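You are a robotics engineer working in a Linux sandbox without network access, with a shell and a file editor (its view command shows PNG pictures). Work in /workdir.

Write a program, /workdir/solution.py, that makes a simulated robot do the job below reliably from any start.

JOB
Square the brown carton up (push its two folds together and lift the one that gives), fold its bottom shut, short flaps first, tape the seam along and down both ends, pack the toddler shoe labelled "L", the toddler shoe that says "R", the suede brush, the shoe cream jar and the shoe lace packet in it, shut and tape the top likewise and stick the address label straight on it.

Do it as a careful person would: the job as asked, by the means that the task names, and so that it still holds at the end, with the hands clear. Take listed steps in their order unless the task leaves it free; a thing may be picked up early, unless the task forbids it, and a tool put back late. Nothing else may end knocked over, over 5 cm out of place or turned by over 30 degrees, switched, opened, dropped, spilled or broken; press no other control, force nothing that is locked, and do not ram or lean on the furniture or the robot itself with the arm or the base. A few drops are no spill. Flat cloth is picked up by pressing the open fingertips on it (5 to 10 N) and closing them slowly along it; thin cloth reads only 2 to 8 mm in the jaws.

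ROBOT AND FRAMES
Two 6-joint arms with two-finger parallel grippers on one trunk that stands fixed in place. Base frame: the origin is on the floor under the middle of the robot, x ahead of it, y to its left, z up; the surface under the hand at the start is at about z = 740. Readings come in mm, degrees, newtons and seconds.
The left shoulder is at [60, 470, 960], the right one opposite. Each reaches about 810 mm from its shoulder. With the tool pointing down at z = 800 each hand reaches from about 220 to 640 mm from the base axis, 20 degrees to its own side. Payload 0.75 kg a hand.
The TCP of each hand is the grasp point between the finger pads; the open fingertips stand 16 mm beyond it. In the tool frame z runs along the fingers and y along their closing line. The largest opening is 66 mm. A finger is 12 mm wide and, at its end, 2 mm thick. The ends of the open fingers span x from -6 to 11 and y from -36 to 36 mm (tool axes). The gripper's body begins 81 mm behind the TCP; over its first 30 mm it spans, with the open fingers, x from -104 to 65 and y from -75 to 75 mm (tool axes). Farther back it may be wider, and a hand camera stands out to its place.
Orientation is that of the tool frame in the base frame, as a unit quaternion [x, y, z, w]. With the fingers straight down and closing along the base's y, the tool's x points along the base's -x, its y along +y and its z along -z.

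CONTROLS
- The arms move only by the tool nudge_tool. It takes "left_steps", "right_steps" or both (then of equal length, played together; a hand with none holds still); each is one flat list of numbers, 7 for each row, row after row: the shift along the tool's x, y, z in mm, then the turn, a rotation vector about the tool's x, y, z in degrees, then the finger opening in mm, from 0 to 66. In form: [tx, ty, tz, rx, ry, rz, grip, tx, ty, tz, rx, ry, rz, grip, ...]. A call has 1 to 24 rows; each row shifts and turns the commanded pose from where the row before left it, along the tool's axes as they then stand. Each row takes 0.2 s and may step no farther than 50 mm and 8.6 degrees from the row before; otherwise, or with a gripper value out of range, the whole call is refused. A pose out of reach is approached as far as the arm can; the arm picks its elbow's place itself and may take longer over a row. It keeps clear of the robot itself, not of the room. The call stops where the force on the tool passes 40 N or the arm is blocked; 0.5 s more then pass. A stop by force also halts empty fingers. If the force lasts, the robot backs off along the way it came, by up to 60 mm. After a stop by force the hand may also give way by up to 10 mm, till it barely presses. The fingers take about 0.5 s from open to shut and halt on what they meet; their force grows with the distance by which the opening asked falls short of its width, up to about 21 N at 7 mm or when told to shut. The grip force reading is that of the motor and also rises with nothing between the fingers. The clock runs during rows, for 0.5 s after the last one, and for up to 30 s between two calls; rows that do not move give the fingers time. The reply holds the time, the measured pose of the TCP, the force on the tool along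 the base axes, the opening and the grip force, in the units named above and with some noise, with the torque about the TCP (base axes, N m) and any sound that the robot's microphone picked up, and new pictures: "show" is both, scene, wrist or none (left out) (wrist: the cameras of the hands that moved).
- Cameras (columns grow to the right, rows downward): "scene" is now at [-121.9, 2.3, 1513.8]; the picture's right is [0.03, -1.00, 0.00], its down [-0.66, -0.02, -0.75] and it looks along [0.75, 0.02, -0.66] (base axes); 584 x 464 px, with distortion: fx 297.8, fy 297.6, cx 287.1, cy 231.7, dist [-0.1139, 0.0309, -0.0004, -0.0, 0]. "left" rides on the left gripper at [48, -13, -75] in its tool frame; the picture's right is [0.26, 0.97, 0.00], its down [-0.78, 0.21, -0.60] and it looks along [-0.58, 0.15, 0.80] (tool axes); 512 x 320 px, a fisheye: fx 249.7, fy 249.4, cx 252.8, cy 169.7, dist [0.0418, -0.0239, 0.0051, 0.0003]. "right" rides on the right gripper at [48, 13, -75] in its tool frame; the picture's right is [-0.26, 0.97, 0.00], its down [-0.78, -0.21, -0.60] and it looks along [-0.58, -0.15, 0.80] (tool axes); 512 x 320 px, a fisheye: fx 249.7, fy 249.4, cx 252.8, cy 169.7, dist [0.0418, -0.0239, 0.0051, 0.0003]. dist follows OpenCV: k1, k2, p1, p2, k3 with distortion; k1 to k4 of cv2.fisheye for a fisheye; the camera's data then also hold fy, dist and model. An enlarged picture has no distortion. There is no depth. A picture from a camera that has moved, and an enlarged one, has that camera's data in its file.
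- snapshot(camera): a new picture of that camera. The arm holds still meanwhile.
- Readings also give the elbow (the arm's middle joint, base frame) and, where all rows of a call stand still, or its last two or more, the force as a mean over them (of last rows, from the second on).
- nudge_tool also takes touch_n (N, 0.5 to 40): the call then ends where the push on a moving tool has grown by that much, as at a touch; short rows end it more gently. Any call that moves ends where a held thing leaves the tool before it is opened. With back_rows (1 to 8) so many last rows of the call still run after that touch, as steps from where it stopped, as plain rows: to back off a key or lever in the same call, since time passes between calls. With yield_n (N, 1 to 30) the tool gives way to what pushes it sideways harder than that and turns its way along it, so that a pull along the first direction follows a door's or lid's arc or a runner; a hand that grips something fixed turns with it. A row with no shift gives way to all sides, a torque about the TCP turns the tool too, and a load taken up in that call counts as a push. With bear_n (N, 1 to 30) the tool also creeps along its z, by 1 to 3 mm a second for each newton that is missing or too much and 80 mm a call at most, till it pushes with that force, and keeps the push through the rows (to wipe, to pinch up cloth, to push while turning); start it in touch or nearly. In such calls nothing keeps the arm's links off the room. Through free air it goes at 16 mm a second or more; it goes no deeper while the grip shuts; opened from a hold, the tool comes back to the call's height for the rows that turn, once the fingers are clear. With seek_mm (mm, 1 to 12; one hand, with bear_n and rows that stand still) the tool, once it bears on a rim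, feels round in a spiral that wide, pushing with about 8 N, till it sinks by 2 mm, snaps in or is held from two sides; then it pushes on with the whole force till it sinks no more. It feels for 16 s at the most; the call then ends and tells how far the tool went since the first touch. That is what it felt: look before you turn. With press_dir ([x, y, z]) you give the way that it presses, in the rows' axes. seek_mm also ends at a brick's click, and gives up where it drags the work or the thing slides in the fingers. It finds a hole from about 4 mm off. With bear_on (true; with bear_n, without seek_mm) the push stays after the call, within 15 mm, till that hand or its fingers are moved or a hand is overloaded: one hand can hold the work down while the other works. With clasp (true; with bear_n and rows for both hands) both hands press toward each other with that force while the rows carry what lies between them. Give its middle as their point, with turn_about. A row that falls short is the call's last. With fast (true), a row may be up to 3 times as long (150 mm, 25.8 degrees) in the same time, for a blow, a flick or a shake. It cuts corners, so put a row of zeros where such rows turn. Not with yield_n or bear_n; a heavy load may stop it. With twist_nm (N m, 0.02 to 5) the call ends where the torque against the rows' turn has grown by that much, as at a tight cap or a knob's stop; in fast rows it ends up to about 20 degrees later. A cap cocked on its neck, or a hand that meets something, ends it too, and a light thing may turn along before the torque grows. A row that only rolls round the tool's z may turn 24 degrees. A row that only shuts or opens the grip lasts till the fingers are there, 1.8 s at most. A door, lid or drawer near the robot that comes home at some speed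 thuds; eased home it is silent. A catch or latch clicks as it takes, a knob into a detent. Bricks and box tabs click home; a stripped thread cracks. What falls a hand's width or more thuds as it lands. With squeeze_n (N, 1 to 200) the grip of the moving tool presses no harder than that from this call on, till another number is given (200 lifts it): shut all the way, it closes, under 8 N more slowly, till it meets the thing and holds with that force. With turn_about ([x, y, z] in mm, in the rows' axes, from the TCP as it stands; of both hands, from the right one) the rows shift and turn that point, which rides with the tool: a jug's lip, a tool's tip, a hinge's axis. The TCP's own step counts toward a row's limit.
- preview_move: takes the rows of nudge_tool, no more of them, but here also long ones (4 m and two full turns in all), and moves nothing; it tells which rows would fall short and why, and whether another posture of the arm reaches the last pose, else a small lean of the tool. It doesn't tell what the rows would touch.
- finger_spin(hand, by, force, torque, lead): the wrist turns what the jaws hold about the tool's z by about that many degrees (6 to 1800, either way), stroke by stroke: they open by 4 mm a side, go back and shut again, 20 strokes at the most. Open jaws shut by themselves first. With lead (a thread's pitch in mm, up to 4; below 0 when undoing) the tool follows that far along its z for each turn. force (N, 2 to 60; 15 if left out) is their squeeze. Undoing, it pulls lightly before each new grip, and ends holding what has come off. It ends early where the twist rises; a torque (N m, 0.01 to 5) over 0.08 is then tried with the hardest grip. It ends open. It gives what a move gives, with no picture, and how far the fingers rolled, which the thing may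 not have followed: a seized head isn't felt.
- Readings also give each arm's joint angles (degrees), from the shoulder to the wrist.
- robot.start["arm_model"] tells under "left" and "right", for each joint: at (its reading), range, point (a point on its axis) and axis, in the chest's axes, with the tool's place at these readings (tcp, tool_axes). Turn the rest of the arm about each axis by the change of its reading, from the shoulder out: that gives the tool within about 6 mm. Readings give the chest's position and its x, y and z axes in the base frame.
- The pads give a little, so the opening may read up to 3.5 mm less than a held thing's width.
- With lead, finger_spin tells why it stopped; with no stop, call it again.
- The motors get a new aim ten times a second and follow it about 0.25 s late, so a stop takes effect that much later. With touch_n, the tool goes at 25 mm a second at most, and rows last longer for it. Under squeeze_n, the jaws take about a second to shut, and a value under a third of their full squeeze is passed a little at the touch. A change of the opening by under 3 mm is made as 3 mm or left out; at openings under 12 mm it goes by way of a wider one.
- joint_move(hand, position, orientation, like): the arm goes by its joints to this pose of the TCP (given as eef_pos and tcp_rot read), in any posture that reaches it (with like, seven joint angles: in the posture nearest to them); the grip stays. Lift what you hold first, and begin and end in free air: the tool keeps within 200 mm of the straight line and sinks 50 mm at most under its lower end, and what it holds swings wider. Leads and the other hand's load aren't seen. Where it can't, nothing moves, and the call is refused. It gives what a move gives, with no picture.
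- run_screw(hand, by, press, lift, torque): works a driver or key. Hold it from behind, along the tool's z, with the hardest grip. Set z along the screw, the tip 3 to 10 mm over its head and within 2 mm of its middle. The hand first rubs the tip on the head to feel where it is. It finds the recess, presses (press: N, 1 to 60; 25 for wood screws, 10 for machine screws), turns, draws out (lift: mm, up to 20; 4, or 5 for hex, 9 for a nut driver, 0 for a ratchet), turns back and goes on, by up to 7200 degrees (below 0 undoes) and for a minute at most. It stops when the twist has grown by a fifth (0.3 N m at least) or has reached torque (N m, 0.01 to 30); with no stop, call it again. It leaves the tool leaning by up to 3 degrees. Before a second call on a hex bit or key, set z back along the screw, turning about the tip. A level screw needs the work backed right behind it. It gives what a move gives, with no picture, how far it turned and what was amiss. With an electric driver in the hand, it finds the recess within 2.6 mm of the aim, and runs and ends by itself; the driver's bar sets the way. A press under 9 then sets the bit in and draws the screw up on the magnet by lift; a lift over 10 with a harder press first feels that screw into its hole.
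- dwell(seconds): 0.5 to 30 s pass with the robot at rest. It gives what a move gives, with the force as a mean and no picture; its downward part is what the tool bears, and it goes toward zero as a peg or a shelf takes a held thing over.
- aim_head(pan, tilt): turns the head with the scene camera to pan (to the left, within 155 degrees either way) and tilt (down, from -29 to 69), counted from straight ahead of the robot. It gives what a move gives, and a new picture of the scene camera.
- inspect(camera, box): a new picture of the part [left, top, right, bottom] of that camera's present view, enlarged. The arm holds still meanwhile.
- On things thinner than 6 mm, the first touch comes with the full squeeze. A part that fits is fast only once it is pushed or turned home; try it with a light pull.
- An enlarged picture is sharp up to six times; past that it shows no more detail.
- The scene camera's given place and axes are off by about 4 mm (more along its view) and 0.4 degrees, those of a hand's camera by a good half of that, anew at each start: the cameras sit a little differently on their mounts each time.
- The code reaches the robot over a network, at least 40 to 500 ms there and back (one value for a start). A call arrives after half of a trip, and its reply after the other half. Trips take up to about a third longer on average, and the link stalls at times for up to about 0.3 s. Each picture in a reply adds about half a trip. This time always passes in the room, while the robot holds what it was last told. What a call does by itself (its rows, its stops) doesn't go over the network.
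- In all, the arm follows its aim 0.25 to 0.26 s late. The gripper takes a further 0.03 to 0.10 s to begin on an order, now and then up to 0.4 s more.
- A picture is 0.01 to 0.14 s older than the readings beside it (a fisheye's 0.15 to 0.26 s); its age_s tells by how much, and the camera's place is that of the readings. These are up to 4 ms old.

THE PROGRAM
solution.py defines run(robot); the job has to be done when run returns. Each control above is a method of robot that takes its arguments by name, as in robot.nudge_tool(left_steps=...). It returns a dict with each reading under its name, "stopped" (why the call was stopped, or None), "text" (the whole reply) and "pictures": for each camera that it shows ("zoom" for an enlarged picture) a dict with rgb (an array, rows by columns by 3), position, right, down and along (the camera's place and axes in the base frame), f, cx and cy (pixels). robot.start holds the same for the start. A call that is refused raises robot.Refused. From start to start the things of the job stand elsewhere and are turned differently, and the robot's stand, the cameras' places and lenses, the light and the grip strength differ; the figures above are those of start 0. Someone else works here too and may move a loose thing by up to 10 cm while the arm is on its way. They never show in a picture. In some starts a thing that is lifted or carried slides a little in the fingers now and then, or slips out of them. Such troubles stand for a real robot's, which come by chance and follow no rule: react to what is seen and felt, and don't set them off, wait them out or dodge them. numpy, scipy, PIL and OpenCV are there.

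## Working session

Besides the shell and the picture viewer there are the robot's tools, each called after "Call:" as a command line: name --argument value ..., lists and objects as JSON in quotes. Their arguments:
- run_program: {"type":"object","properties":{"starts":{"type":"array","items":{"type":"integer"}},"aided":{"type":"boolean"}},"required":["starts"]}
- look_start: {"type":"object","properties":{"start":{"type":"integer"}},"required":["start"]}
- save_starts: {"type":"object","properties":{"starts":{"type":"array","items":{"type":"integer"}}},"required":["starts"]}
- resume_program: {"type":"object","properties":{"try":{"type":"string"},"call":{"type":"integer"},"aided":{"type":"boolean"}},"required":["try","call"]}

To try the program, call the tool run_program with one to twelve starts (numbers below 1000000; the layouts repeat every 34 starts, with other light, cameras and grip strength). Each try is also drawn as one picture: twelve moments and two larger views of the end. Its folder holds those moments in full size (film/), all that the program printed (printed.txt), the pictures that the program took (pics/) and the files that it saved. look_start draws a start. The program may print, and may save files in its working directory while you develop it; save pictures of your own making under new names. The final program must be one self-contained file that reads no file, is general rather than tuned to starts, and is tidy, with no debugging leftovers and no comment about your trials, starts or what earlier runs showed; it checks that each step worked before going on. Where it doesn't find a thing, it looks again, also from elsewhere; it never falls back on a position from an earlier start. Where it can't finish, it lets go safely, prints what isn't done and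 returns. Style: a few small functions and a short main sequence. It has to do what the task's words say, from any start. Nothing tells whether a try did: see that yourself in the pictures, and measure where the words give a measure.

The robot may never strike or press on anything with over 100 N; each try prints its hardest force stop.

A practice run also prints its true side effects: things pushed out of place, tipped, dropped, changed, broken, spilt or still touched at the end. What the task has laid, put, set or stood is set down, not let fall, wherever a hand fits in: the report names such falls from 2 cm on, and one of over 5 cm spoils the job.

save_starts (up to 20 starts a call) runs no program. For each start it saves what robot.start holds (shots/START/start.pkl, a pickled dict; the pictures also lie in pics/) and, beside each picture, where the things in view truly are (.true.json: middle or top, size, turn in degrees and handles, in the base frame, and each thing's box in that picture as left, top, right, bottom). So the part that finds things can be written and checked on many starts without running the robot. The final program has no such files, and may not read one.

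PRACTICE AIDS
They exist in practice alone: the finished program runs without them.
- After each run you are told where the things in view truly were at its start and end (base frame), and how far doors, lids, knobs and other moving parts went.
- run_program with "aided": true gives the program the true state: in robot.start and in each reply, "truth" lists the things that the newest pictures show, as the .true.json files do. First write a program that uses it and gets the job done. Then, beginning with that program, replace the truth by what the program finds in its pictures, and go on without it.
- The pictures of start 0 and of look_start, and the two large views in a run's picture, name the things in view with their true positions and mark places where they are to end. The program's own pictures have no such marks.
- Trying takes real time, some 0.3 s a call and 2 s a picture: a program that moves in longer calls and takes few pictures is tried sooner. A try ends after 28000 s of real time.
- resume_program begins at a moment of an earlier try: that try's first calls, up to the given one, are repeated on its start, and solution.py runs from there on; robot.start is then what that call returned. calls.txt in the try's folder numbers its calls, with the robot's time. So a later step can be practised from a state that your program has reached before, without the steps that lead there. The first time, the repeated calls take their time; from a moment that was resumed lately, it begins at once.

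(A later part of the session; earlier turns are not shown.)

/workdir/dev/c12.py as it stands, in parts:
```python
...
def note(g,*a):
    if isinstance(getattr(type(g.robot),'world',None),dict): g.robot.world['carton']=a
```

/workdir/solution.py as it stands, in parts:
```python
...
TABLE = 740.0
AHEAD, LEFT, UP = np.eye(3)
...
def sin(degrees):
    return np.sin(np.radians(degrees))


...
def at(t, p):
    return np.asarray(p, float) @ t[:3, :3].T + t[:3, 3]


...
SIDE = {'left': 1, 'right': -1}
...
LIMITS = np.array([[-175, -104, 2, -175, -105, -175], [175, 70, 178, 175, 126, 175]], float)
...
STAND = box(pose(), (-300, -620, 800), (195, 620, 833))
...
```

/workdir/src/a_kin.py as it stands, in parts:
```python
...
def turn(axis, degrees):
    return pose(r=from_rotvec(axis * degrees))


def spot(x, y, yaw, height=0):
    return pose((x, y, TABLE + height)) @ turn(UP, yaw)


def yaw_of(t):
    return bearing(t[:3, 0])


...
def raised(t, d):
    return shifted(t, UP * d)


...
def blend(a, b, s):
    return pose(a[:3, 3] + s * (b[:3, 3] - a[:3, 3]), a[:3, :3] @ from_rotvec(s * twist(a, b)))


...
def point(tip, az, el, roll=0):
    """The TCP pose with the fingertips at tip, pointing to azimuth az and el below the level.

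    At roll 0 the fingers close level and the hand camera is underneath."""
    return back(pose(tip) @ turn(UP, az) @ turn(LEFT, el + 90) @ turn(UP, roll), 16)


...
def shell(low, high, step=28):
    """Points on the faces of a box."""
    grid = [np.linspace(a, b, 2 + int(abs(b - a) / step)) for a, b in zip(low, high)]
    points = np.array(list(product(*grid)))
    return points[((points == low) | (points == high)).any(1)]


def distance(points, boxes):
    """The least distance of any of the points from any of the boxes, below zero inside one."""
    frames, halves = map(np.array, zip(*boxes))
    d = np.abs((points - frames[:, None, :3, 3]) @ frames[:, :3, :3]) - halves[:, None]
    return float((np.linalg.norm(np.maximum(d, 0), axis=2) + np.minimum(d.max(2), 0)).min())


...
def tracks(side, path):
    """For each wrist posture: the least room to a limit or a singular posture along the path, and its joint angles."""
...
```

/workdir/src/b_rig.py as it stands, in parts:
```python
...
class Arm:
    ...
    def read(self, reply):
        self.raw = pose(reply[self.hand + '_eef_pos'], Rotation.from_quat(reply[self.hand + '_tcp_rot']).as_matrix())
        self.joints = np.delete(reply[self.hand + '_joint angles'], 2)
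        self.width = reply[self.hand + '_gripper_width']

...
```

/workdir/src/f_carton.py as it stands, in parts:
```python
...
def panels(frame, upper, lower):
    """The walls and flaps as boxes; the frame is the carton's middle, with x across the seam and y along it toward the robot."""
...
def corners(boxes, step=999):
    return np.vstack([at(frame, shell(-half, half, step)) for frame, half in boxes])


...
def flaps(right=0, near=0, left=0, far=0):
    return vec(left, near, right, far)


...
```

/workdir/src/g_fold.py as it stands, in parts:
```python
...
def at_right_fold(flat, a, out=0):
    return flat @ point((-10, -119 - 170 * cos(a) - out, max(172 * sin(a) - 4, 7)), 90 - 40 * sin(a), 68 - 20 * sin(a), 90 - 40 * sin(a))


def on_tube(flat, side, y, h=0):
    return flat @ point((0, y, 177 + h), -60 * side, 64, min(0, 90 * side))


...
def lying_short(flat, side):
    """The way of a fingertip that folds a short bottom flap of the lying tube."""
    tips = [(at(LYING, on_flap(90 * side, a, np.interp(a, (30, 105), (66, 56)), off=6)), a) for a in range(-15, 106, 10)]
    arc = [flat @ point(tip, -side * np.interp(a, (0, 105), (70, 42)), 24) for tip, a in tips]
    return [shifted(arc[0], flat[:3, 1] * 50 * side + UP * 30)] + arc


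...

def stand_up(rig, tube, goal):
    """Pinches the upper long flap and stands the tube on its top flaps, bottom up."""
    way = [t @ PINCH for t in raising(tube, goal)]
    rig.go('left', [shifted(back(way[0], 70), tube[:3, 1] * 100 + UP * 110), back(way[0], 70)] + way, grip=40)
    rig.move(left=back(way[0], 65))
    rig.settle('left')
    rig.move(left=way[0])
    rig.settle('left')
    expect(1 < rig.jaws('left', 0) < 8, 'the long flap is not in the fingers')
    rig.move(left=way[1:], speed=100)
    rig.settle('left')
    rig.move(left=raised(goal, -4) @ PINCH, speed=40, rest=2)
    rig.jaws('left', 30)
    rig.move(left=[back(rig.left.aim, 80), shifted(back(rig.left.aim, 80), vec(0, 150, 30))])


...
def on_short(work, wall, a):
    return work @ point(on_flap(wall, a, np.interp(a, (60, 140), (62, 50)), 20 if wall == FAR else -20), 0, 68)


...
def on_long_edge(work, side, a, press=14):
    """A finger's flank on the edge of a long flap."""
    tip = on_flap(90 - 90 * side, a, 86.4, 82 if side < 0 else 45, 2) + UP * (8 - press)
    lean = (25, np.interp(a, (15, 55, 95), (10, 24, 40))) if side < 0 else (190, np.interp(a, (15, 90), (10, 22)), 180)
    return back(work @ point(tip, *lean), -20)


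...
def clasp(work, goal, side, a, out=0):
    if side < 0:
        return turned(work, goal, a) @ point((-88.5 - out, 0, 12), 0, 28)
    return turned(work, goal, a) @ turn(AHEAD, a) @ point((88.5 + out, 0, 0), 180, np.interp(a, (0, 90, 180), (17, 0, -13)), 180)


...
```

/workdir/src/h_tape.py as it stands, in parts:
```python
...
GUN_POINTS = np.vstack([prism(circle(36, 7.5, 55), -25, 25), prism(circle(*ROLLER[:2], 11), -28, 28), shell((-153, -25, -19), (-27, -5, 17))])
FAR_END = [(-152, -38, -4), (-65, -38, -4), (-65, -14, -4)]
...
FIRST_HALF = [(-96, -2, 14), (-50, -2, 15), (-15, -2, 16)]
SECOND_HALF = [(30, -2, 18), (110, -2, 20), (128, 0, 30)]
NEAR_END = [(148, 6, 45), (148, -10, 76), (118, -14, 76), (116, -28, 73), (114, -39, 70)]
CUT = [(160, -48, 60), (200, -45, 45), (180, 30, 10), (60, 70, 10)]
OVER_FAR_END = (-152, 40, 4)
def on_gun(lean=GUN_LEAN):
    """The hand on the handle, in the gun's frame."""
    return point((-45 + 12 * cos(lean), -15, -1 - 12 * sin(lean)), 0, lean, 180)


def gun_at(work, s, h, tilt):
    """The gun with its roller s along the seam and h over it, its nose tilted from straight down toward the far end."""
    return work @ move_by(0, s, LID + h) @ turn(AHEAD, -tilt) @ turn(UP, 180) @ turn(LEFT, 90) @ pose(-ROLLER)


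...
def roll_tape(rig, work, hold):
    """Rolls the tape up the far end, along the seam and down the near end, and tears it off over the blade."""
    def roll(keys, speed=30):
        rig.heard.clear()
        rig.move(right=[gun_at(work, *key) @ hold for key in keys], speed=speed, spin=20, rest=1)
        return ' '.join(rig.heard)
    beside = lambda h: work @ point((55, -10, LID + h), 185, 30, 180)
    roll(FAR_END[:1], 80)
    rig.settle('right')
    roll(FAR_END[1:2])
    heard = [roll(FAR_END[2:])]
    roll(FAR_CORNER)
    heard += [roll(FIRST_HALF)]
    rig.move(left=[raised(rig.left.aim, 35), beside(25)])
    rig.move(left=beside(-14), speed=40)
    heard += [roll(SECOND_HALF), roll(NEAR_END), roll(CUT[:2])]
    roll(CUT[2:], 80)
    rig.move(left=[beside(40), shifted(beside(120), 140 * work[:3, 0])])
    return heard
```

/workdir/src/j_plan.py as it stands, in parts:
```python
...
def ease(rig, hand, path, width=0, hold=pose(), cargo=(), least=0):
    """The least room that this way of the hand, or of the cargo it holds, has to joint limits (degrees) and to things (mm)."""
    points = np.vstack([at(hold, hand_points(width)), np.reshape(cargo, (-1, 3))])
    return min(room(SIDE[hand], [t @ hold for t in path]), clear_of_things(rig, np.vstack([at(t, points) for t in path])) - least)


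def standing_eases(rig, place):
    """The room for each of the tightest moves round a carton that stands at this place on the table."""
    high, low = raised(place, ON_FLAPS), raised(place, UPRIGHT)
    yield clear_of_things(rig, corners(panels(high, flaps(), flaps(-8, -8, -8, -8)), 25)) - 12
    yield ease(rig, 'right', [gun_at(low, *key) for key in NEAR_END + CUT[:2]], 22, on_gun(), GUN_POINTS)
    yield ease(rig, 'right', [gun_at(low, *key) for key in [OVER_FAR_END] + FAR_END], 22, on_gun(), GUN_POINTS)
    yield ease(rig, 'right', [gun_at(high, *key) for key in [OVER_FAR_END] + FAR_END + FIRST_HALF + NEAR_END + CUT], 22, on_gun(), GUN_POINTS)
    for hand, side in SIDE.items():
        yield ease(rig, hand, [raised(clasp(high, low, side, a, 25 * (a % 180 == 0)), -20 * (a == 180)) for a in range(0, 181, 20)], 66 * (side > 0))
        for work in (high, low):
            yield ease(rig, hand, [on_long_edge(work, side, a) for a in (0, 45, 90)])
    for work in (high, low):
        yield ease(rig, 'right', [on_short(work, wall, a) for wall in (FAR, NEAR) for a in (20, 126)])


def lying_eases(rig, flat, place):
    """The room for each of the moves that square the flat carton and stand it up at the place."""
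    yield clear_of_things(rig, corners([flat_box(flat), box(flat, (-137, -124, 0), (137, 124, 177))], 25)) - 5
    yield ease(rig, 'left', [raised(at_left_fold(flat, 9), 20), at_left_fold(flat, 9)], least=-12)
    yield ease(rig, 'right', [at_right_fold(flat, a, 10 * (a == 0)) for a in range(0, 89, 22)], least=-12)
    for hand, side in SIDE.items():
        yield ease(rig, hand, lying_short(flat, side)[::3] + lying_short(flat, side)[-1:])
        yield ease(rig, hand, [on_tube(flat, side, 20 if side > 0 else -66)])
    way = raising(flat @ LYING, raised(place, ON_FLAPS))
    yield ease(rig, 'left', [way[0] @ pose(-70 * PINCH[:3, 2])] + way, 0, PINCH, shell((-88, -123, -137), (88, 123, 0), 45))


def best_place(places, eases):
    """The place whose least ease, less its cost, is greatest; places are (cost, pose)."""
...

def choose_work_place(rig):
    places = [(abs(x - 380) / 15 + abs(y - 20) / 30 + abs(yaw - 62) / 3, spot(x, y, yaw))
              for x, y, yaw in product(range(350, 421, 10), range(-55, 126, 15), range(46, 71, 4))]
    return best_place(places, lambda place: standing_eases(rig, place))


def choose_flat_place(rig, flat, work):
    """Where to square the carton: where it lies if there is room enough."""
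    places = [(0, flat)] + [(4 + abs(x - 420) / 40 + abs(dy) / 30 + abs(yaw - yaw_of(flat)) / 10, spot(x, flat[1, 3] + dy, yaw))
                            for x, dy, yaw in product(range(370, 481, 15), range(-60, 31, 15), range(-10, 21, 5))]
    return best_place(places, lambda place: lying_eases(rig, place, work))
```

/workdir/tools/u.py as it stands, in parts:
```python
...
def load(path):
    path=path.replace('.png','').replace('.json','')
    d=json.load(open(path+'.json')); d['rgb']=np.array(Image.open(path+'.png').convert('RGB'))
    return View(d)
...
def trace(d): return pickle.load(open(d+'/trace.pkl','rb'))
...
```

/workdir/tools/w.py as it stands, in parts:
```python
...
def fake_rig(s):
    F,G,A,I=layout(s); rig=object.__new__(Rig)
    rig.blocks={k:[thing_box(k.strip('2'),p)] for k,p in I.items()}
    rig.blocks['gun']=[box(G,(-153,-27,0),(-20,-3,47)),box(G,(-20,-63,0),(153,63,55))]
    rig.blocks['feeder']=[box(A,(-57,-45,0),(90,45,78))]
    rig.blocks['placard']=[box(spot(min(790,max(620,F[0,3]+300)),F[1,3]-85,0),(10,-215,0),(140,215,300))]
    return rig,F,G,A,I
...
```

```bash
cd /workdir && cat >> tools/w.py <<'EOF'
EOF
cat > tools/w2.py <<'EOF'
exec(open('/workdir/tools/w.py').read().split("if __name__=='__main__':\n  for s in map")[0])
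def why(rig,gen):
    global room,clear_of_things
    r0,c0=room,clear_of_things; note=[]
    def r1(side,path):
        f=tracks(side,path)
        if not f: note.append('unreach'); return -99
        r,t=max(f,key=lambda x:x[0]); j=np.minimum(t-LIMITS[0],LIMITS[1]-t).min(0)
        k={'q%d'%(j.argmin()+1):j.min(),'straight':t[:,2].min()-35,'sing':abs(t[:,4]).min()-5}; n=min(k,key=k.get)
        note.append('%s %d'%(n if k[n]<=r+.01 else 'jump',r)); return r
    def c1(rig,P):
        d={n:distance(P,b) for n,b in dict(rig.blocks,stand=[STAND]).items()}; n=min(d,key=d.get); note.append('%s %d'%(n,d[n])); return d[n]
    room,clear_of_things=r1,c1; out=[]
    for i,v in enumerate(gen()):
        if v<LIM: out.append('%d:'%i+'/'.join(n for n in note if n=='unreach' or int(n.split()[1])<LIM+5))
        note.clear()
    room,clear_of_things=r0,c0
    return ' '.join(out)
LIM=6
for s in map(int,sys.argv[1:] or range(34)):
    rig,F,G,A,I=fake_rig(s)
    W=choose_work_place(rig); F2=choose_flat_place(rig,F,W); f=lambda t:'(%d %d %d)'%(t[0,3],t[1,3],round(yaw_of(t)))
    print(s,f(F),'->',f(F2) if F2 is not F else '=',why(rig,lambda:lying_eases(rig,F2,W)),'| W',f(W),why(rig,lambda:standing_eases(rig,W)),flush=True)
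EOF
python3 tools/w2.py
```

```text
0 (464 94 0) -> = 7:straight -4/stand 7 | W (400 -10 62) 1:stand 5
1 (491 50 0) -> = 7:unreach/shoe2 10 | W (400 -25 62) 1:stand 5
2 (345 90 14) -> (385 75 0) 0:brush 7 2:sing 6/gun -9 3:stand -1 5:stand -1 7:straight -4/stand 7 | W (400 -10 58) 4:q2 4
3 (425 62 5) -> = 7:straight -4/stand 7 | W (400 -10 62) 1:stand 5
4 (379 73 6) -> (400 73 5) 0:jar 9 3:stand -2 7:straight -4/jar 6 | W (400 -10 62) 1:stand 5
5 (441 200 0) -> (400 170 0) 0:gun 7 6:straight 0 | W (390 20 62) 0: 1:stand -3 10:straight -2
6 (395 34 -15) -> = 0:brush -3 2:jump -2 5:stand -16 7:unreach/brush 0 | W (400 -40 62) 1:stand 5 3:jump 4
7 (441 200 0) -> (400 170 0) 0:gun 7 6:straight 0 | W (390 20 62) 0: 1:stand -3 10:straight -2
8 (491 150 0) -> (415 150 0) 7:straight -4/stand 7 | W (400 -10 62) 1:stand 5
9 (491 150 0) -> (415 150 0) 7:straight -4/stand 7 | W (400 -10 62) 1:stand 5
10 (441 0 0) -> = 0:brush 10 7:straight -4/shoe2 7 | W (400 -10 62) 1:stand 5
11 (491 150 0) -> (415 150 0) 7:straight -4/stand 7 | W (400 -10 62) 1:stand 5
12 (441 100 0) -> = 0:brush 5 7:straight -4/brush 0 | W (400 -10 62) 1:stand 5
13 (441 150 0) -> = 6:straight -4 7:straight -4/stand 7 | W (400 -10 62) 1:stand 5
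14 (441 100 0) -> = 0:shoe2 6 7:straight -4/shoe2 0 | W (400 -10 62) 1:stand 5 4:q5 8/shoe2 5
15 (421 76 15) -> (430 76 15) 3:q3 10/stand -4 7:straight -4/stand 7 | W (400 -10 62) 1:stand 5
16 (389 16 -2) -> = 1:shoe2 -10 2:sing 5/gun 2 5:stand -4 7:straight -4/shoe2 0 | W (400 -10 62) 1:stand 5
17 (487 167 7) -> (400 167 5) 3:stand -2 6:straight 0 7:straight -4/stand 7 | W (400 -10 62) 1:stand 5
18 (450 6 0) -> = 7:unreach/stand 7 | W (400 -40 62) 1:stand 5 3:jump 4 4:q2 6/jar 3
19 (430 -10 -10) -> = 0:gun -14 2:sing 3 7:unreach/shoe2 4 | W (400 -25 62) 1:stand 5
20 (476 123 4) -> (415 123 5) 1:shoe2 -10 7:straight -4/shoe2 0 | W (400 -10 62) 1:stand 5
21 (334 26 -3) -> (415 26 -5) 0:gun 5 2:sing 5 7:straight -7/stand 7 | W (390 -25 58) 1:stand 0 4:q2 5/shoe2 3
22 (406 71 1) -> = 7:straight -4/brush 2 | W (400 -10 62) 1:stand 5
23 (441 100 0) -> = 7:straight -4/stand 7 | W (400 -10 62) 1:stand 5
24 (414 71 0) -> = 7:straight -4/stand 7 | W (400 -10 62) 1:stand 5
25 (422 32 11) -> = 3:stand 0 7:straight -4/stand 7 | W (400 -10 62) 1:stand 5
26 (372 187 16) -> (400 172 0) 2:gun -9 6:straight 0 | W (400 20 58) 0: 1:straight 2/stand 10 3:straight -1 4:q5 2 10:straight -1
27 (290 147 11) -> (400 147 5) 0:gun 8 2:gun -11 3:stand -2 | W (390 20 58) 1:straight 0/stand 0 2:placard -4 3:straight -3/placard -4 4:q5 3 10:straight 4
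28 (471 221 -8) -> (400 176 0) 0:gun -2 6:straight -4 | W (380 20 58) 0:gun 6 1:straight -1/stand -6 3:straight -5 4:q5 3
29 (425 200 5) -> (385 185 5) 0:gun -9 3:q3 9/stand -16 6:straight -8 7:gun 5 | W (370 50 62) 0:gun 4 1:straight -3/stand -12 3:straight -7 4:q5 5 10:straight -12
30 (441 100 0) -> = 7:straight -4/shoe2 2 | W (400 -10 62) 1:stand 5
31 (349 162 15) -> (415 102 5) 0:shoe2 7 2:gun -9 7:straight -4/shoe2 0 | W (400 -10 62) 1:stand 5 4:q5 8/shoe2 5
32 (412 116 24) -> (430 116 15) 1:shoe2 -10 3:q3 7/stand -4 7:straight -4/shoe2 0 | W (400 -10 62) 1:stand 5
33 (441 100 0) -> = 7:straight -4/stand 7 | W (400 -10 62) 1:stand 5
```

```bash
cd /workdir && cut -c1-230 runs/059_start12/log.txt | tail -22; cat > /tmp/a.py <<'EOF'
exec(open('/workdir/tools/u.py').read())
def raising(tube, goal, dx, dy, yaw):
    first = spot(goal[0, 3] + dx, goal[1, 3] + dy, yaw, ON_FLAPS)
    way = []
    for s in np.linspace(0, 1, 11):
        tipped = blend(tube, first, s)
        lowest = at(tipped, shell((-88.5, -123, -137), (88.5, 123, 0), 999))[:, 2].min()
        way.append(raised(tipped, TABLE + min(200 * s, 20) - lowest))
    return way + [raised(blend(first, goal, s), 20) for s in np.linspace(0.2, 1, 5)]
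Fs=[spot(*f) for f in ((441,100,0),(491,50,0),(395,34,-15),(380,0,0),(400,170,0),(380,90,14),(412,116,24))]
for W in ((365,-30,62),(365,20,62)):
  for dx,dy,yaw in ((15,30,15),(0,30,25),(0,30,35),(0,20,45),(0,0,62),(-10,50,25),(0,10,35)):
    print(W,dx,dy,yaw,[int(room(1,[t@PINCH for t in raising(F@LYING,spot(*W,137),dx,dy,yaw)])) for F in Fs])
EOF
python3 /tmp/a.py
```

```text
  # 349 (-98, -50, 8) roller [  -1.  -117.   -45.5] dq [-0.9 -0.2 -0.2 -0.5 -0.7 -2. ] w 22.4 q3 94.5  [None]
  # 350 (-98, -25, 8) roller [   2.5 -114.9  -18.7] dq [-0.7 -0.1 -0.5 -0.  -0.6 -2.4] w 22.6 q3 91.7  [None]
  # 351 (-98, -2, 8) roller [   4.6 -107.     7. ] dq [-0.5 -0.1 -0.9 -0.1 -0.1 -0.8] w 22.6 q3 88.7  [None]
  # 352 (-85, -2, 14) roller [  5.  -89.   10.7] dq [-0.1 -0.9  0.   0.2 -0.9 -0.6] w 21.8 q3 93.4  ['rip']
  # 353 (-50, -2, 15) roller [  6.2 -53.3  10.5] dq [-0.2 -0.8 -0.3  0.3 -0.6 -0.9] w 21.8 q3 95.1  ['rip']
  # 354 (-15, -2, 16) roller [  5.8 -19.6  11. ] dq [-0.2 -0.9 -0.1 -0.4 -0.8 -0.7] w 21.8 q3 96.4  ['rip']
  # 358 (30, -2, 18) roller [ 3. 30. 11.] dq [-0.1 -1.3 -0.   0.2 -0.3 -0.5] w 21.8 q3 96.3  ['rip, rip']
  # 359 (75, -2, 20) roller [ 6.6 69.5 11. ] dq [-0.1 -0.3 -1.1 -0.5  0.2 -1.3] w 21.8 q3 93.2  ['rip, rip']
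  # 360 (110, -2, 20) roller [  8.  104.6  11. ] dq [-0.2 -0.3 -0.9 -0.7 -0.3 -1.5] w 21.8 q3 90.9  ['rip']
  # 361 (128, 0, 30) roller [  5.2 122.6  10.4] dq [-0.3 -0.5 -0.5 -0.4 -0.3 -1.4] w 21.8 q3 85.8  [None]
  # 362 (148, 6, 45) roller [  0.3 148.    6.3] dq [ 0.   0.5 -0.9  0.4  0.4 -0.6] w 21.8 q3 74.6  [None]
== mark corner call 364 t 720.0
  # 365 (148, -10, 76) roller [ -1.3 148.5 -10.8] dq [-0.   0.7 -1.4  0.7  0.4 -1. ] w 21.8 q3 55.8  [None]
  # 366 (118, -14, 76) roller [  0.5 132.1 -14.3] dq [ 1.1  0.2 -1.1  0.6 -0.2 -0.4] w 22.9 q3 65.0  ['rip']
  # 367 (116, -28, 73) roller [  1.  129.3 -25.2] dq [ 1.   0.2 -1.2  0.2  0.1 -0.3] w 23.4 q3 67.1  ['rip']
  # 368 (114, -42, 70) roller [  1.1 126.7 -40.9] dq [ 1.  -0.2 -0.5  0.2 -0.3  0.1] w 23.7 q3 70.0  ['snap, rip']
  # 370 (114, -50, 68) roller [  1.  125.9 -46. ] dq [ 1.   0.1 -1.2  0.3  0.3 -0.4] w 23.7 q3 70.5  [None]
  # 372 (160, -50, 60) roller [  0.9 160.  -46.8] dq [ 0.   0.1 -0.5  0.2  0.1 -0.7] w 23.7 q3 65.4  [None]
  # 373 (200, -45, 45) roller [  0.5 196.3 -43.3] dq [-0.2  0.5 -0.8  0.2  0.3 -1.3] w 23.4 q3 66.9  [None]
  # 374 (60, 70, 10) roller [ 4.6 61.  76.7] dq [ 0.2  0.1 -0.9 -0.   0.  -0.2] w 22.1 q3 84.7  ['snap']
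     375  741.3 Ft=90 Kt=90 Kw=92 Lt=90 Lw=88 Rb=90 Rt=90 Rw=88 [334, -67, 792] y151 t90 t[785, 0, 873] y-90 t0
== mark end call 376 t 742.9
(365, -30, 62) 15 30 15 [5, 5, 5, 5, 5, 5, 5]
(365, -30, 62) 0 30 25 [21, 21, 21, 21, 21, 21, 21]
(365, -30, 62) 0 30 35 [28, 28, 28, 28, 28, 28, 28]
(365, -30, 62) 0 20 45 [31, 29, 31, 30, 31, 31, 30]
(365, -30, 62) 0 0 62 [31, 27, 32, 28, 32, 29, 27]
(365, -30, 62) -10 50 25 [30, 30, 28, 30, 30, 30, 30]
(365, -30, 62) 0 10 35 [22, 22, 22, 22, 22, 22, 22]
(365, 20, 62) 15 30 15 [23, 23, 22, 23, 23, 23, 23]
(365, 20, 62) 0 30 25 [34, 33, 27, 32, 32, 34, 31]
(365, 20, 62) 0 30 35 [38, 35, 30, 32, 32, 34, 31]
(365, 20, 62) 0 20 45 [40, 35, 32, 32, 32, 34, 31]
(365, 20, 62) 0 0 62 [40, 35, 32, 32, 32, 34, 31]
(365, 20, 62) -10 50 25 [34, 33, 27, 32, 32, 34, 31]
(365, 20, 62) 0 10 35 [36, 35, 31, 32, 32, 34, 31]
```

```bash
cd /workdir && python3 - <<'EOF'
import pickle
for r in ('047','048','062'):
    T=pickle.load(open(f'runs/{r}_start12/trace.pkl','rb'))
    print(r,[(t.get('n',i),t['r'].get('heard')) for i,t in enumerate(T) if t['r'].get('heard')], list(T[0]))
EOF
cut -c1-120 runs/048_start12/log.txt; cut -c1-130 runs/062_start12/log.txt
cat > /tmp/a.py <<'EOF'
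exec(open('/workdir/tools/u.py').read())
def raising(flat, goal, p):
    way = []
    for s in np.linspace(0, 1, 13):
        tipped = blend(flat, goal, s**p) @ turn(LEFT,-90*max(0,1-1.2*s))
        lowest = at(tipped, shell((-88.5, -123, -137), (88.5, 123, 0), 999))[:, 2].min()
        way.append(raised(tipped, TABLE + min(200 * s, 20) - lowest))
    return way
Fs=[spot(*f) for f in ((441,100,0),(491,50,0),(395,34,-15),(380,0,0),(400,170,0),(380,90,14),(412,116,24))]
for W in ((365,-30,62),(365,20,62)):
  for p in (0.8,1,1.5,2):
    print(W,p,[int(room(1,[t@PINCH for t in raising(F,spot(*W,137),p)])) for F in Fs])
EOF
python3 /tmp/a.py
```

```text
047 [(122, 'rip'), (123, 'snap'), (124, 'rip'), (126, 'rip, rip, rip'), (135, 'snap')] ['n', 'name', 'arm', 'r']
048 [(126, 'rip, rip, rip'), (131, 'rip'), (133, 'rip'), (144, 'snap')] ['n', 'name', 'arm', 'r']
062 [(352, 'rip'), (355, 'rip'), (356, 'rip'), (358, 'rip'), (362, 'snap')] ['n', 'name', 'arm', 'r']
  # 127 (152, 8, 50) roller t,s,h [ -0.4 152.1   7.1] F [-8.8 -7.6 -6.4] w 21.8 q [ 99.  24.  74. -67.  66.  32.] [ 4.  
  # 128 (152, -12, 80) roller t,s,h [ -1.4 151.9 -11.3] F [-6.4 -7.  -2.2] w 21.8 q [106.  45.  68. -86.  80.  30.] [ 2.
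== mark corner call 130 t 278.3
  # 131 (122, -16, 80) roller t,s,h [ -1.4 130.7 -15.3] F [ 8.  12.5 -7.9] w 21.8 q [104.  41.  76. -88.  78.  34.] [ 4.
  # 133 (122, -56, 80) roller t,s,h [ -0.4 130.  -58.7] F [-1.8  2.5 -0.8] w 21.8 q [104.  46.  77. -89.  77.  39.] [ 4.
== mark down call 135 t 285.2
  # 136 (180, -60, 78) roller t,s,h [  0.7 178.7 -59.5] F [ -9.1 -10.   -1.5] w 22.1 q [108.  53.  61. -85.  81.  32.] [
  # 138 (130, -66, 55) roller t,s,h [  0.2 129.3 -63.9] F [ 8.6  7.9 -6.6] w 22.1 q [ 99.  29.  85. -77.  64.  46.] [ 4.
  # 140 (132, -68, 40) roller t,s,h [ -1.  131.8 -68.2] F [ 8.4  7.5 -5.2] w 22.1 q [ 93.  19.  91. -69.  53.  48.] [ 4.
  # 142 (134, -70, 28) roller t,s,h [  1.4 146.2 -63.8] F [ 7.8  9.9 -1.3] w 22.1 q [ 87.  12.  94. -60.  42.  47.] [ 5.
  # 144 (60, 70, 10) roller t,s,h [ 2.5 60.  74.8] F [-0.1  0.8 -8.5] w 22.1 q [62.  4. 76. -7. 47. -2.] [ 3.7 -2.5 -0.5
     145  305.4 Fb=90 Kb=90 Kt=2 Kw=92 Lb=90 Rb=90 Rw=88 [341, -108, 876] y-26 t90 inside[379, -30, 921] y-26 tNone
== mark end call 146 t 307.2
  # 349 (-160, -38, -4, 3) roller [   5.9 -161.6  -34. ] dq [-0.2  0.2 -0.8  0.2  0.3 -0.3] w 21.8 q3 75.6 [-1.   3.6  0.5] [None]
  # 352 (-85, -38, -4, 3) roller [   0.4 -103.5  -38.4] dq [-0.8 -0.1 -0.2 -1.  -0.5 -1.8] w 23.7 q3 87.7 [-7.6 29.  -4. ] ['rip']
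  # 353 (-75, -38, -4, 3) roller [ -0.4 -97.7 -39.7] dq [-1.  -0.   0.  -0.9 -0.9 -2.3] w 24.4 q3 89.1 [-11.   32.7  -2.6] [None]
  # 354 (-65, -38, -4, 3) roller [  0.1 -92.1 -39.2] dq [-1.2 -0.  -0.1 -0.8 -0.7 -3. ] w 25.2 q3 90.1 [-11.9  39.1   0.7] [None]
  # 355 (-65, -26, -4, 3) roller [  1.8 -90.2 -25.5] dq [-1.   0.  -0.5 -1.3 -0.8 -2.2] w 25.5 q3 88.5 [-12.6  42.1   1.2] ['rip']
  # 356 (-65, -14, -4, 3) roller [  2.4 -90.  -14.3] dq [-1.   0.  -0.4 -0.9 -0.9 -2.9] w 25.5 q3 87.4 [-14.7  42.4  -0.9] ['rip']
  # 357 (-112, 14, 14) roller [   0.6 -111.5   13.5] dq [ 0.   0.2  0.  -0.2 -0.4  0.5] w 21.8 q3 89.5 [ 4.   2.8 -0.4] [None]
  # 358 (-112, -2, 14) roller [   1.  -123.6    1.3] dq [-0.4  0.1 -0.3 -0.6 -0.4 -1.6] w 21.8 q3 91.2 [ 2.7  7.5 -0.2] ['rip']
  # 359 (-85, -2, 14) roller [   1.  -104.9    3.8] dq [-0.7 -0.  -0.3 -2.  -0.8 -1.2] w 22.9 q3 93.1 [-0.7 21.8 -1. ] [None]
  # 360 (-85, 30, 14) roller [  2.1 -85.9  32.5] dq [ 0.1  0.2 -0.4 -0.7 -0.2  0.6] w 21.8 q3 88.8 [5.1 2.6 2.2] [None]
  # 361 (-200, 40, 0) roller [   1.7 -201.7   38.6] dq [ 0.   0.4 -0.3 -0.2 -0.4  0.3] w 21.8 q3 61.7 [4.1 1.4 1.6] [None]
    red tape gun [466, -297, 769] y3 t0
    red tape gun [465, -296, 769] y3 t0
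   room right [35, 35] from [  33.   -5.  136.  -42.   25. -115.] to [ 27.  34.  84.  40.  47. -79.] end [ 27.  34.  84.  40.  47.
== mark end call 372 t 736.8
(365, -30, 62) 0.8 [19, 6, 16, 8, 29, 20, 19]
(365, -30, 62) 1 [22, 9, 18, 12, 32, 24, 23]
(365, -30, 62) 1.5 [25, 10, 20, 15, 32, 29, 30]
(365, -30, 62) 2 [25, 9, 19, 17, 31, 32, 31]
(365, 20, 62) 0.8 [30, 21, 28, 23, 32, 31, 30]
(365, 20, 62) 1 [32, 22, 29, 24, 32, 34, 31]
(365, 20, 62) 1.5 [33, 21, 29, 26, 32, 34, 31]
(365, 20, 62) 2 [31, 18, 22, 25, 30, 34, 31]
```

```bash
cd /workdir && python3 - <<'EOF'
import re
p='src/g_fold.py'; s=open(p).read()
a=s.index('def raising('); b=s.index('def stand_up(')
s=s[:a]+'''def raising(flat, goal):
    """The carton's poses from lying to standing on its top flaps, a little over the goal."""
    way = []
    for s in np.linspace(0, 1, 13):
        tipped = blend(flat, goal, s ** 1.5) @ turn(LEFT, -90 * max(0, 1 - 1.2 * s))
        lowest = at(tipped, shell((-88.5, -123, -ON_FLAPS), (88.5, 123, 0), 999))[:, 2].min()
        way.append(raised(tipped, TABLE + min(200 * s, 20) - lowest))
    return way


'''+s[b:]
s=s.replace('''def stand_up(rig, tube, goal):''','''def stand_up(rig, flat, goal):''').replace("for t in raising(tube, goal)]","for t in raising(flat, goal)]").replace("tube[:3, 1] * 100 + UP * 110","flat[:3, 1] * 100 + UP * 110")
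s=s.replace("np.interp(a, (30, 105), (66, 56)), off=6)","np.interp(a, (30, 105), (66, 56)), -25 * side, 6)").replace("(70, 42)), 24) for tip","(70, 42)), 27) for tip")
s=s.replace("return flat @ point((0, y, 177 + h), -60 * side, 64, min(0, 90 * side))","return flat @ (point((0, y, 177 + h), -60, 64) if side > 0 else point((0, y, 177 + h), 60, 54, -90))")
s=s.replace("90 - 40 * sin(a), 68 - 20 * sin(a), 90 - 40 * sin(a))","90 - 40 * sin(a), 74 - 26 * sin(a), 90 - 40 * sin(a))")
open(p,'w').write(s)
p='src/h_tape.py'; s=open(p).read()
s=s.replace("CUT = [(160, -48, 60), (200, -45, 45), (180, 30, 10), (60, 70, 10)]","CUT = [(146, -38, 62), (168, -10, 42), (150, 60, 15), (60, 70, 10)]").replace("roll(CUT[:2])]\n    roll(CUT[2:], 80)","roll(CUT, 70)]")
s=s.replace("(148, 6, 45), (148, -10, 76), (118, -14, 76)","(146, 6, 45), (144, -10, 74), (118, -14, 76)")
open(p,'w').write(s)
p='src/j_plan.py'; s=open(p).read()
a=s.index('def standing_eases('); b=s.index('def lying_eases(')
s=s[:a]+'''def shutting_eases(rig, work):
    """The room for each of the tightest moves that shut and tape the carton where it stands."""
    yield clear_of_things(rig, corners(panels(work, flaps(), flaps(-8, -8, -8, -8)), 25)) - 12
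    for keys in (NEAR_END + CUT, [OVER_FAR_END] + FAR_END + FIRST_HALF):
        yield ease(rig, 'right', [gun_at(work, *key) for key in keys], 22, on_gun(), GUN_POINTS, -4)
    yield ease(rig, 'right', [on_short(work, wall, a) for wall in (FAR, NEAR) for a in (20, 126)])
    for hand, side in SIDE.items():
        yield ease(rig, hand, [on_long_edge(work, side, a) for a in (0, 45, 90)])


def turning_eases(rig, high, low):
    for hand, side in SIDE.items():
        way = [raised(clasp(high, low, side, a, 25 * (a % 180 == 0)), -20 * (a == 180)) for a in range(0, 181, 20)]
        yield ease(rig, hand, way, 66 * (side > 0))
    yield from shutting_eases(rig, low)


'''+s[b:]
s=s.replace("def lying_eases(rig, flat, place):","def lying_eases(rig, flat, work):").replace("raising(flat @ LYING, raised(place, ON_FLAPS))","raising(flat, work)")
a=s.index('def choose_work_place('); b=s.index('def choose_flat_place(')
s=s[:a]+'''def work_places(height, usual):
    return [(abs(x - usual[0]) / 15 + abs(y - usual[1]) / 30 + abs(yaw - 62) / 3, spot(x, y, yaw, height))
            for x, y, yaw in product(range(345, 416, 10), range(-55, 126, 15), range(46, 71, 4))]


'''+s[b:]
s=s.replace("range(370, 481, 15)","range(355, 481, 15)").replace("abs(x - 420) / 40","abs(x - 400) / 40")
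open(p,'w').write(s)
p='tools/w2.py'; s=open(p).read()
a=s.index("    W=choose_work")
s=s[:a]+'''    W=best_place(work_places(ON_FLAPS,(375,5)),lambda w:shutting_eases(rig,w)); F2=choose_flat_place(rig,F,W); f=lambda t:'(%d %d %d)'%(t[0,3],t[1,3],round(yaw_of(t)))
    U=best_place(work_places(UPRIGHT,W[:2,3]),lambda w:turning_eases(rig,W,w))
    print(s,f(F),'->',f(F2) if F2 is not F else '=',why(rig,lambda:lying_eases(rig,F2,W)),'| W',f(W),why(rig,lambda:shutting_eases(rig,W)),'| U',f(U),why(rig,lambda:turning_eases(rig,W,U)),flush=True)
'''
open(p,'w').write(s.replace('LIM=6','LIM=9'))
EOF
python3 - <<'EOF'
exec(open('/workdir/tools/u.py').read())
print([t[:3,3] for t in lying_short(spot(400,0,0),1)][1:3], [t[:3,3] for t in lying_short(spot(400,0,0),-1)][1:3])
EOF
time python3 tools/w2.py
```

```text
[array([285.9, 156.3, 860.8]), array([282.9, 145.1, 860.8])] [array([ 285.9, -156.3,  860.8]), array([ 282.9, -145.1,  860.8])]
0 (464 94 0) -> = 7:stand 7 | W (375 -10 62)  | U (375 -10 62) 
1 (491 50 0) -> = 1:shoe2 -3 | W (375 -10 62)  | U (375 -10 62) 0:q5 9/shoe2 -2
2 (345 90 14) -> (400 90 15) 0:brush 9 3:q3 5/stand 1 7:shoe2 5 | W (375 -10 62)  | U (375 -10 62) 
3 (425 62 5) -> = 0:brush 11 7:stand 7 | W (375 -10 62)  | U (375 -10 62) 
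4 (379 73 6) -> (385 73 0) 0:jar 12 2:sing 7/gun 5 7:stand 7 | W (375 -10 62)  | U (375 -10 62) 
5 (441 200 0) -> (385 200 0) 0:shoe2 13 7:stand 7 | W (365 20 66) 0: 3:straight 4 | U (385 20 66) 
6 (395 34 -15) -> (385 34 0) 0:brush 9 1:shoe -4 2:sing 6 7:stand 7 | W (375 -40 62)  | U (375 -10 62) 
7 (441 200 0) -> (385 185 0) 1:shoe2 -4 7:stand 7 | W (365 20 66) 0: 3:straight 4 | U (385 20 66) 
8 (491 150 0) -> (400 150 0) 7:stand 7 | W (375 -10 62)  | U (375 -10 62) 
9 (491 150 0) -> (400 150 0) 7:stand 7 | W (375 -10 62)  | U (375 -10 62) 
10 (441 0 0) -> = 0:brush 10 7:straight 11/stand 7 | W (375 -10 62)  | U (375 -25 62) 4:sing 8
11 (491 150 0) -> (475 150 -10)  | W (375 -10 62)  | U (375 -10 62) 
12 (441 100 0) -> (400 85 0) 2:sing 8 7:stand 7 | W (375 -10 62)  | U (375 -10 62) 
13 (441 150 0) -> = 7:stand 7 | W (375 -10 62)  | U (375 -10 62) 
14 (441 100 0) -> (385 85 0) 2:sing 7 7:stand 7 | W (375 -10 62)  | U (375 -10 62) 0:q5 9/shoe2 4
15 (421 76 15) -> (430 76 15) 3:q3 11/stand 8 7:stand 7 | W (375 -10 62)  | U (375 -10 62) 
16 (389 16 -2) -> (400 1 0) 2:sing 6/gun -6 7:stand 7 | W (375 -10 62)  | U (385 -10 62) 
17 (487 167 7) -> (400 167 5) 7:stand 7 | W (375 -10 62)  | U (375 -10 62) 
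18 (450 6 0) -> = 7:straight 10/stand 7 | W (375 -10 62)  | U (375 -40 62) 0:q5 10/jar 3 4:sing 7
19 (430 -10 -10) -> (460 5 5) 0:gun 13 2:gun -8 7:straight 9/shoe2 3 | W (375 -10 62)  | U (375 -25 62) 4:sing 8
20 (476 123 4) -> (400 108 0) 7:stand 7 | W (375 -10 62)  | U (375 -10 62) 
21 (334 26 -3) -> (385 26 0) 2:sing 6 7:stand 7 | W (375 -10 62)  | U (375 -25 62) 0:q5 10/shoe2 -2 4:sing 8
22 (406 71 1) -> (385 71 0) 2:sing 7/gun 8 7:stand 7 | W (375 -10 62)  | U (375 -10 62) 
23 (441 100 0) -> = 7:stand 7 | W (375 -10 62)  | U (375 -10 62) 
24 (414 71 0) -> = 7:stand 7 | W (375 -10 62)  | U (375 -10 62) 
25 (422 32 11) -> = 7:stand 7 | W (375 -10 62)  | U (375 -10 62) 0:q5 9/shoe2 8
26 (372 187 16) -> (400 187 5) 7:stand 7 | W (365 20 62) 0: | U (375 20 62) 0:q5 8
27 (290 147 11) -> (400 147 5) 0:gun 8 2:gun -8 7:stand 7 | W (375 5 58)  | U (375 5 62) 0:q5 6 4:sing 10/placard 2
28 (471 221 -8) -> (400 206 -5) 6:straight 6 7:q3 13/stand 7 | W (365 35 62) 0: 1:straight 8 3:straight 2 | U (375 35 62) 0:q5 7
29 (425 200 5) -> (385 215 0) 6:straight 4 7:gun 7 | W (365 50 62) 0:gun 4 1:straight -4 3:straight -7 | U (365 65 66) 0:q5 6 3:q2 8/stand -2 5:straight 0
30 (441 100 0) -> = 7:shoe2 2 | W (375 -10 62)  | U (375 -10 62) 
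31 (349 162 15) -> (385 102 0) 0:shoe2 13 2:sing 8/gun 10 7:shoe2 5 | W (375 -10 62)  | U (375 -10 62) 0:q5 9/shoe2 5
32 (412 116 24) -> (415 101 10) 2:gun -3 7:stand 7 | W (375 -10 62)  | U (375 -10 62) 
33 (441 100 0) -> = 7:stand 7 | W (375 -10 62)  | U (375 -10 62) 
real	2m4.365s
user	2m1.989s
sys	0m2.014s
```

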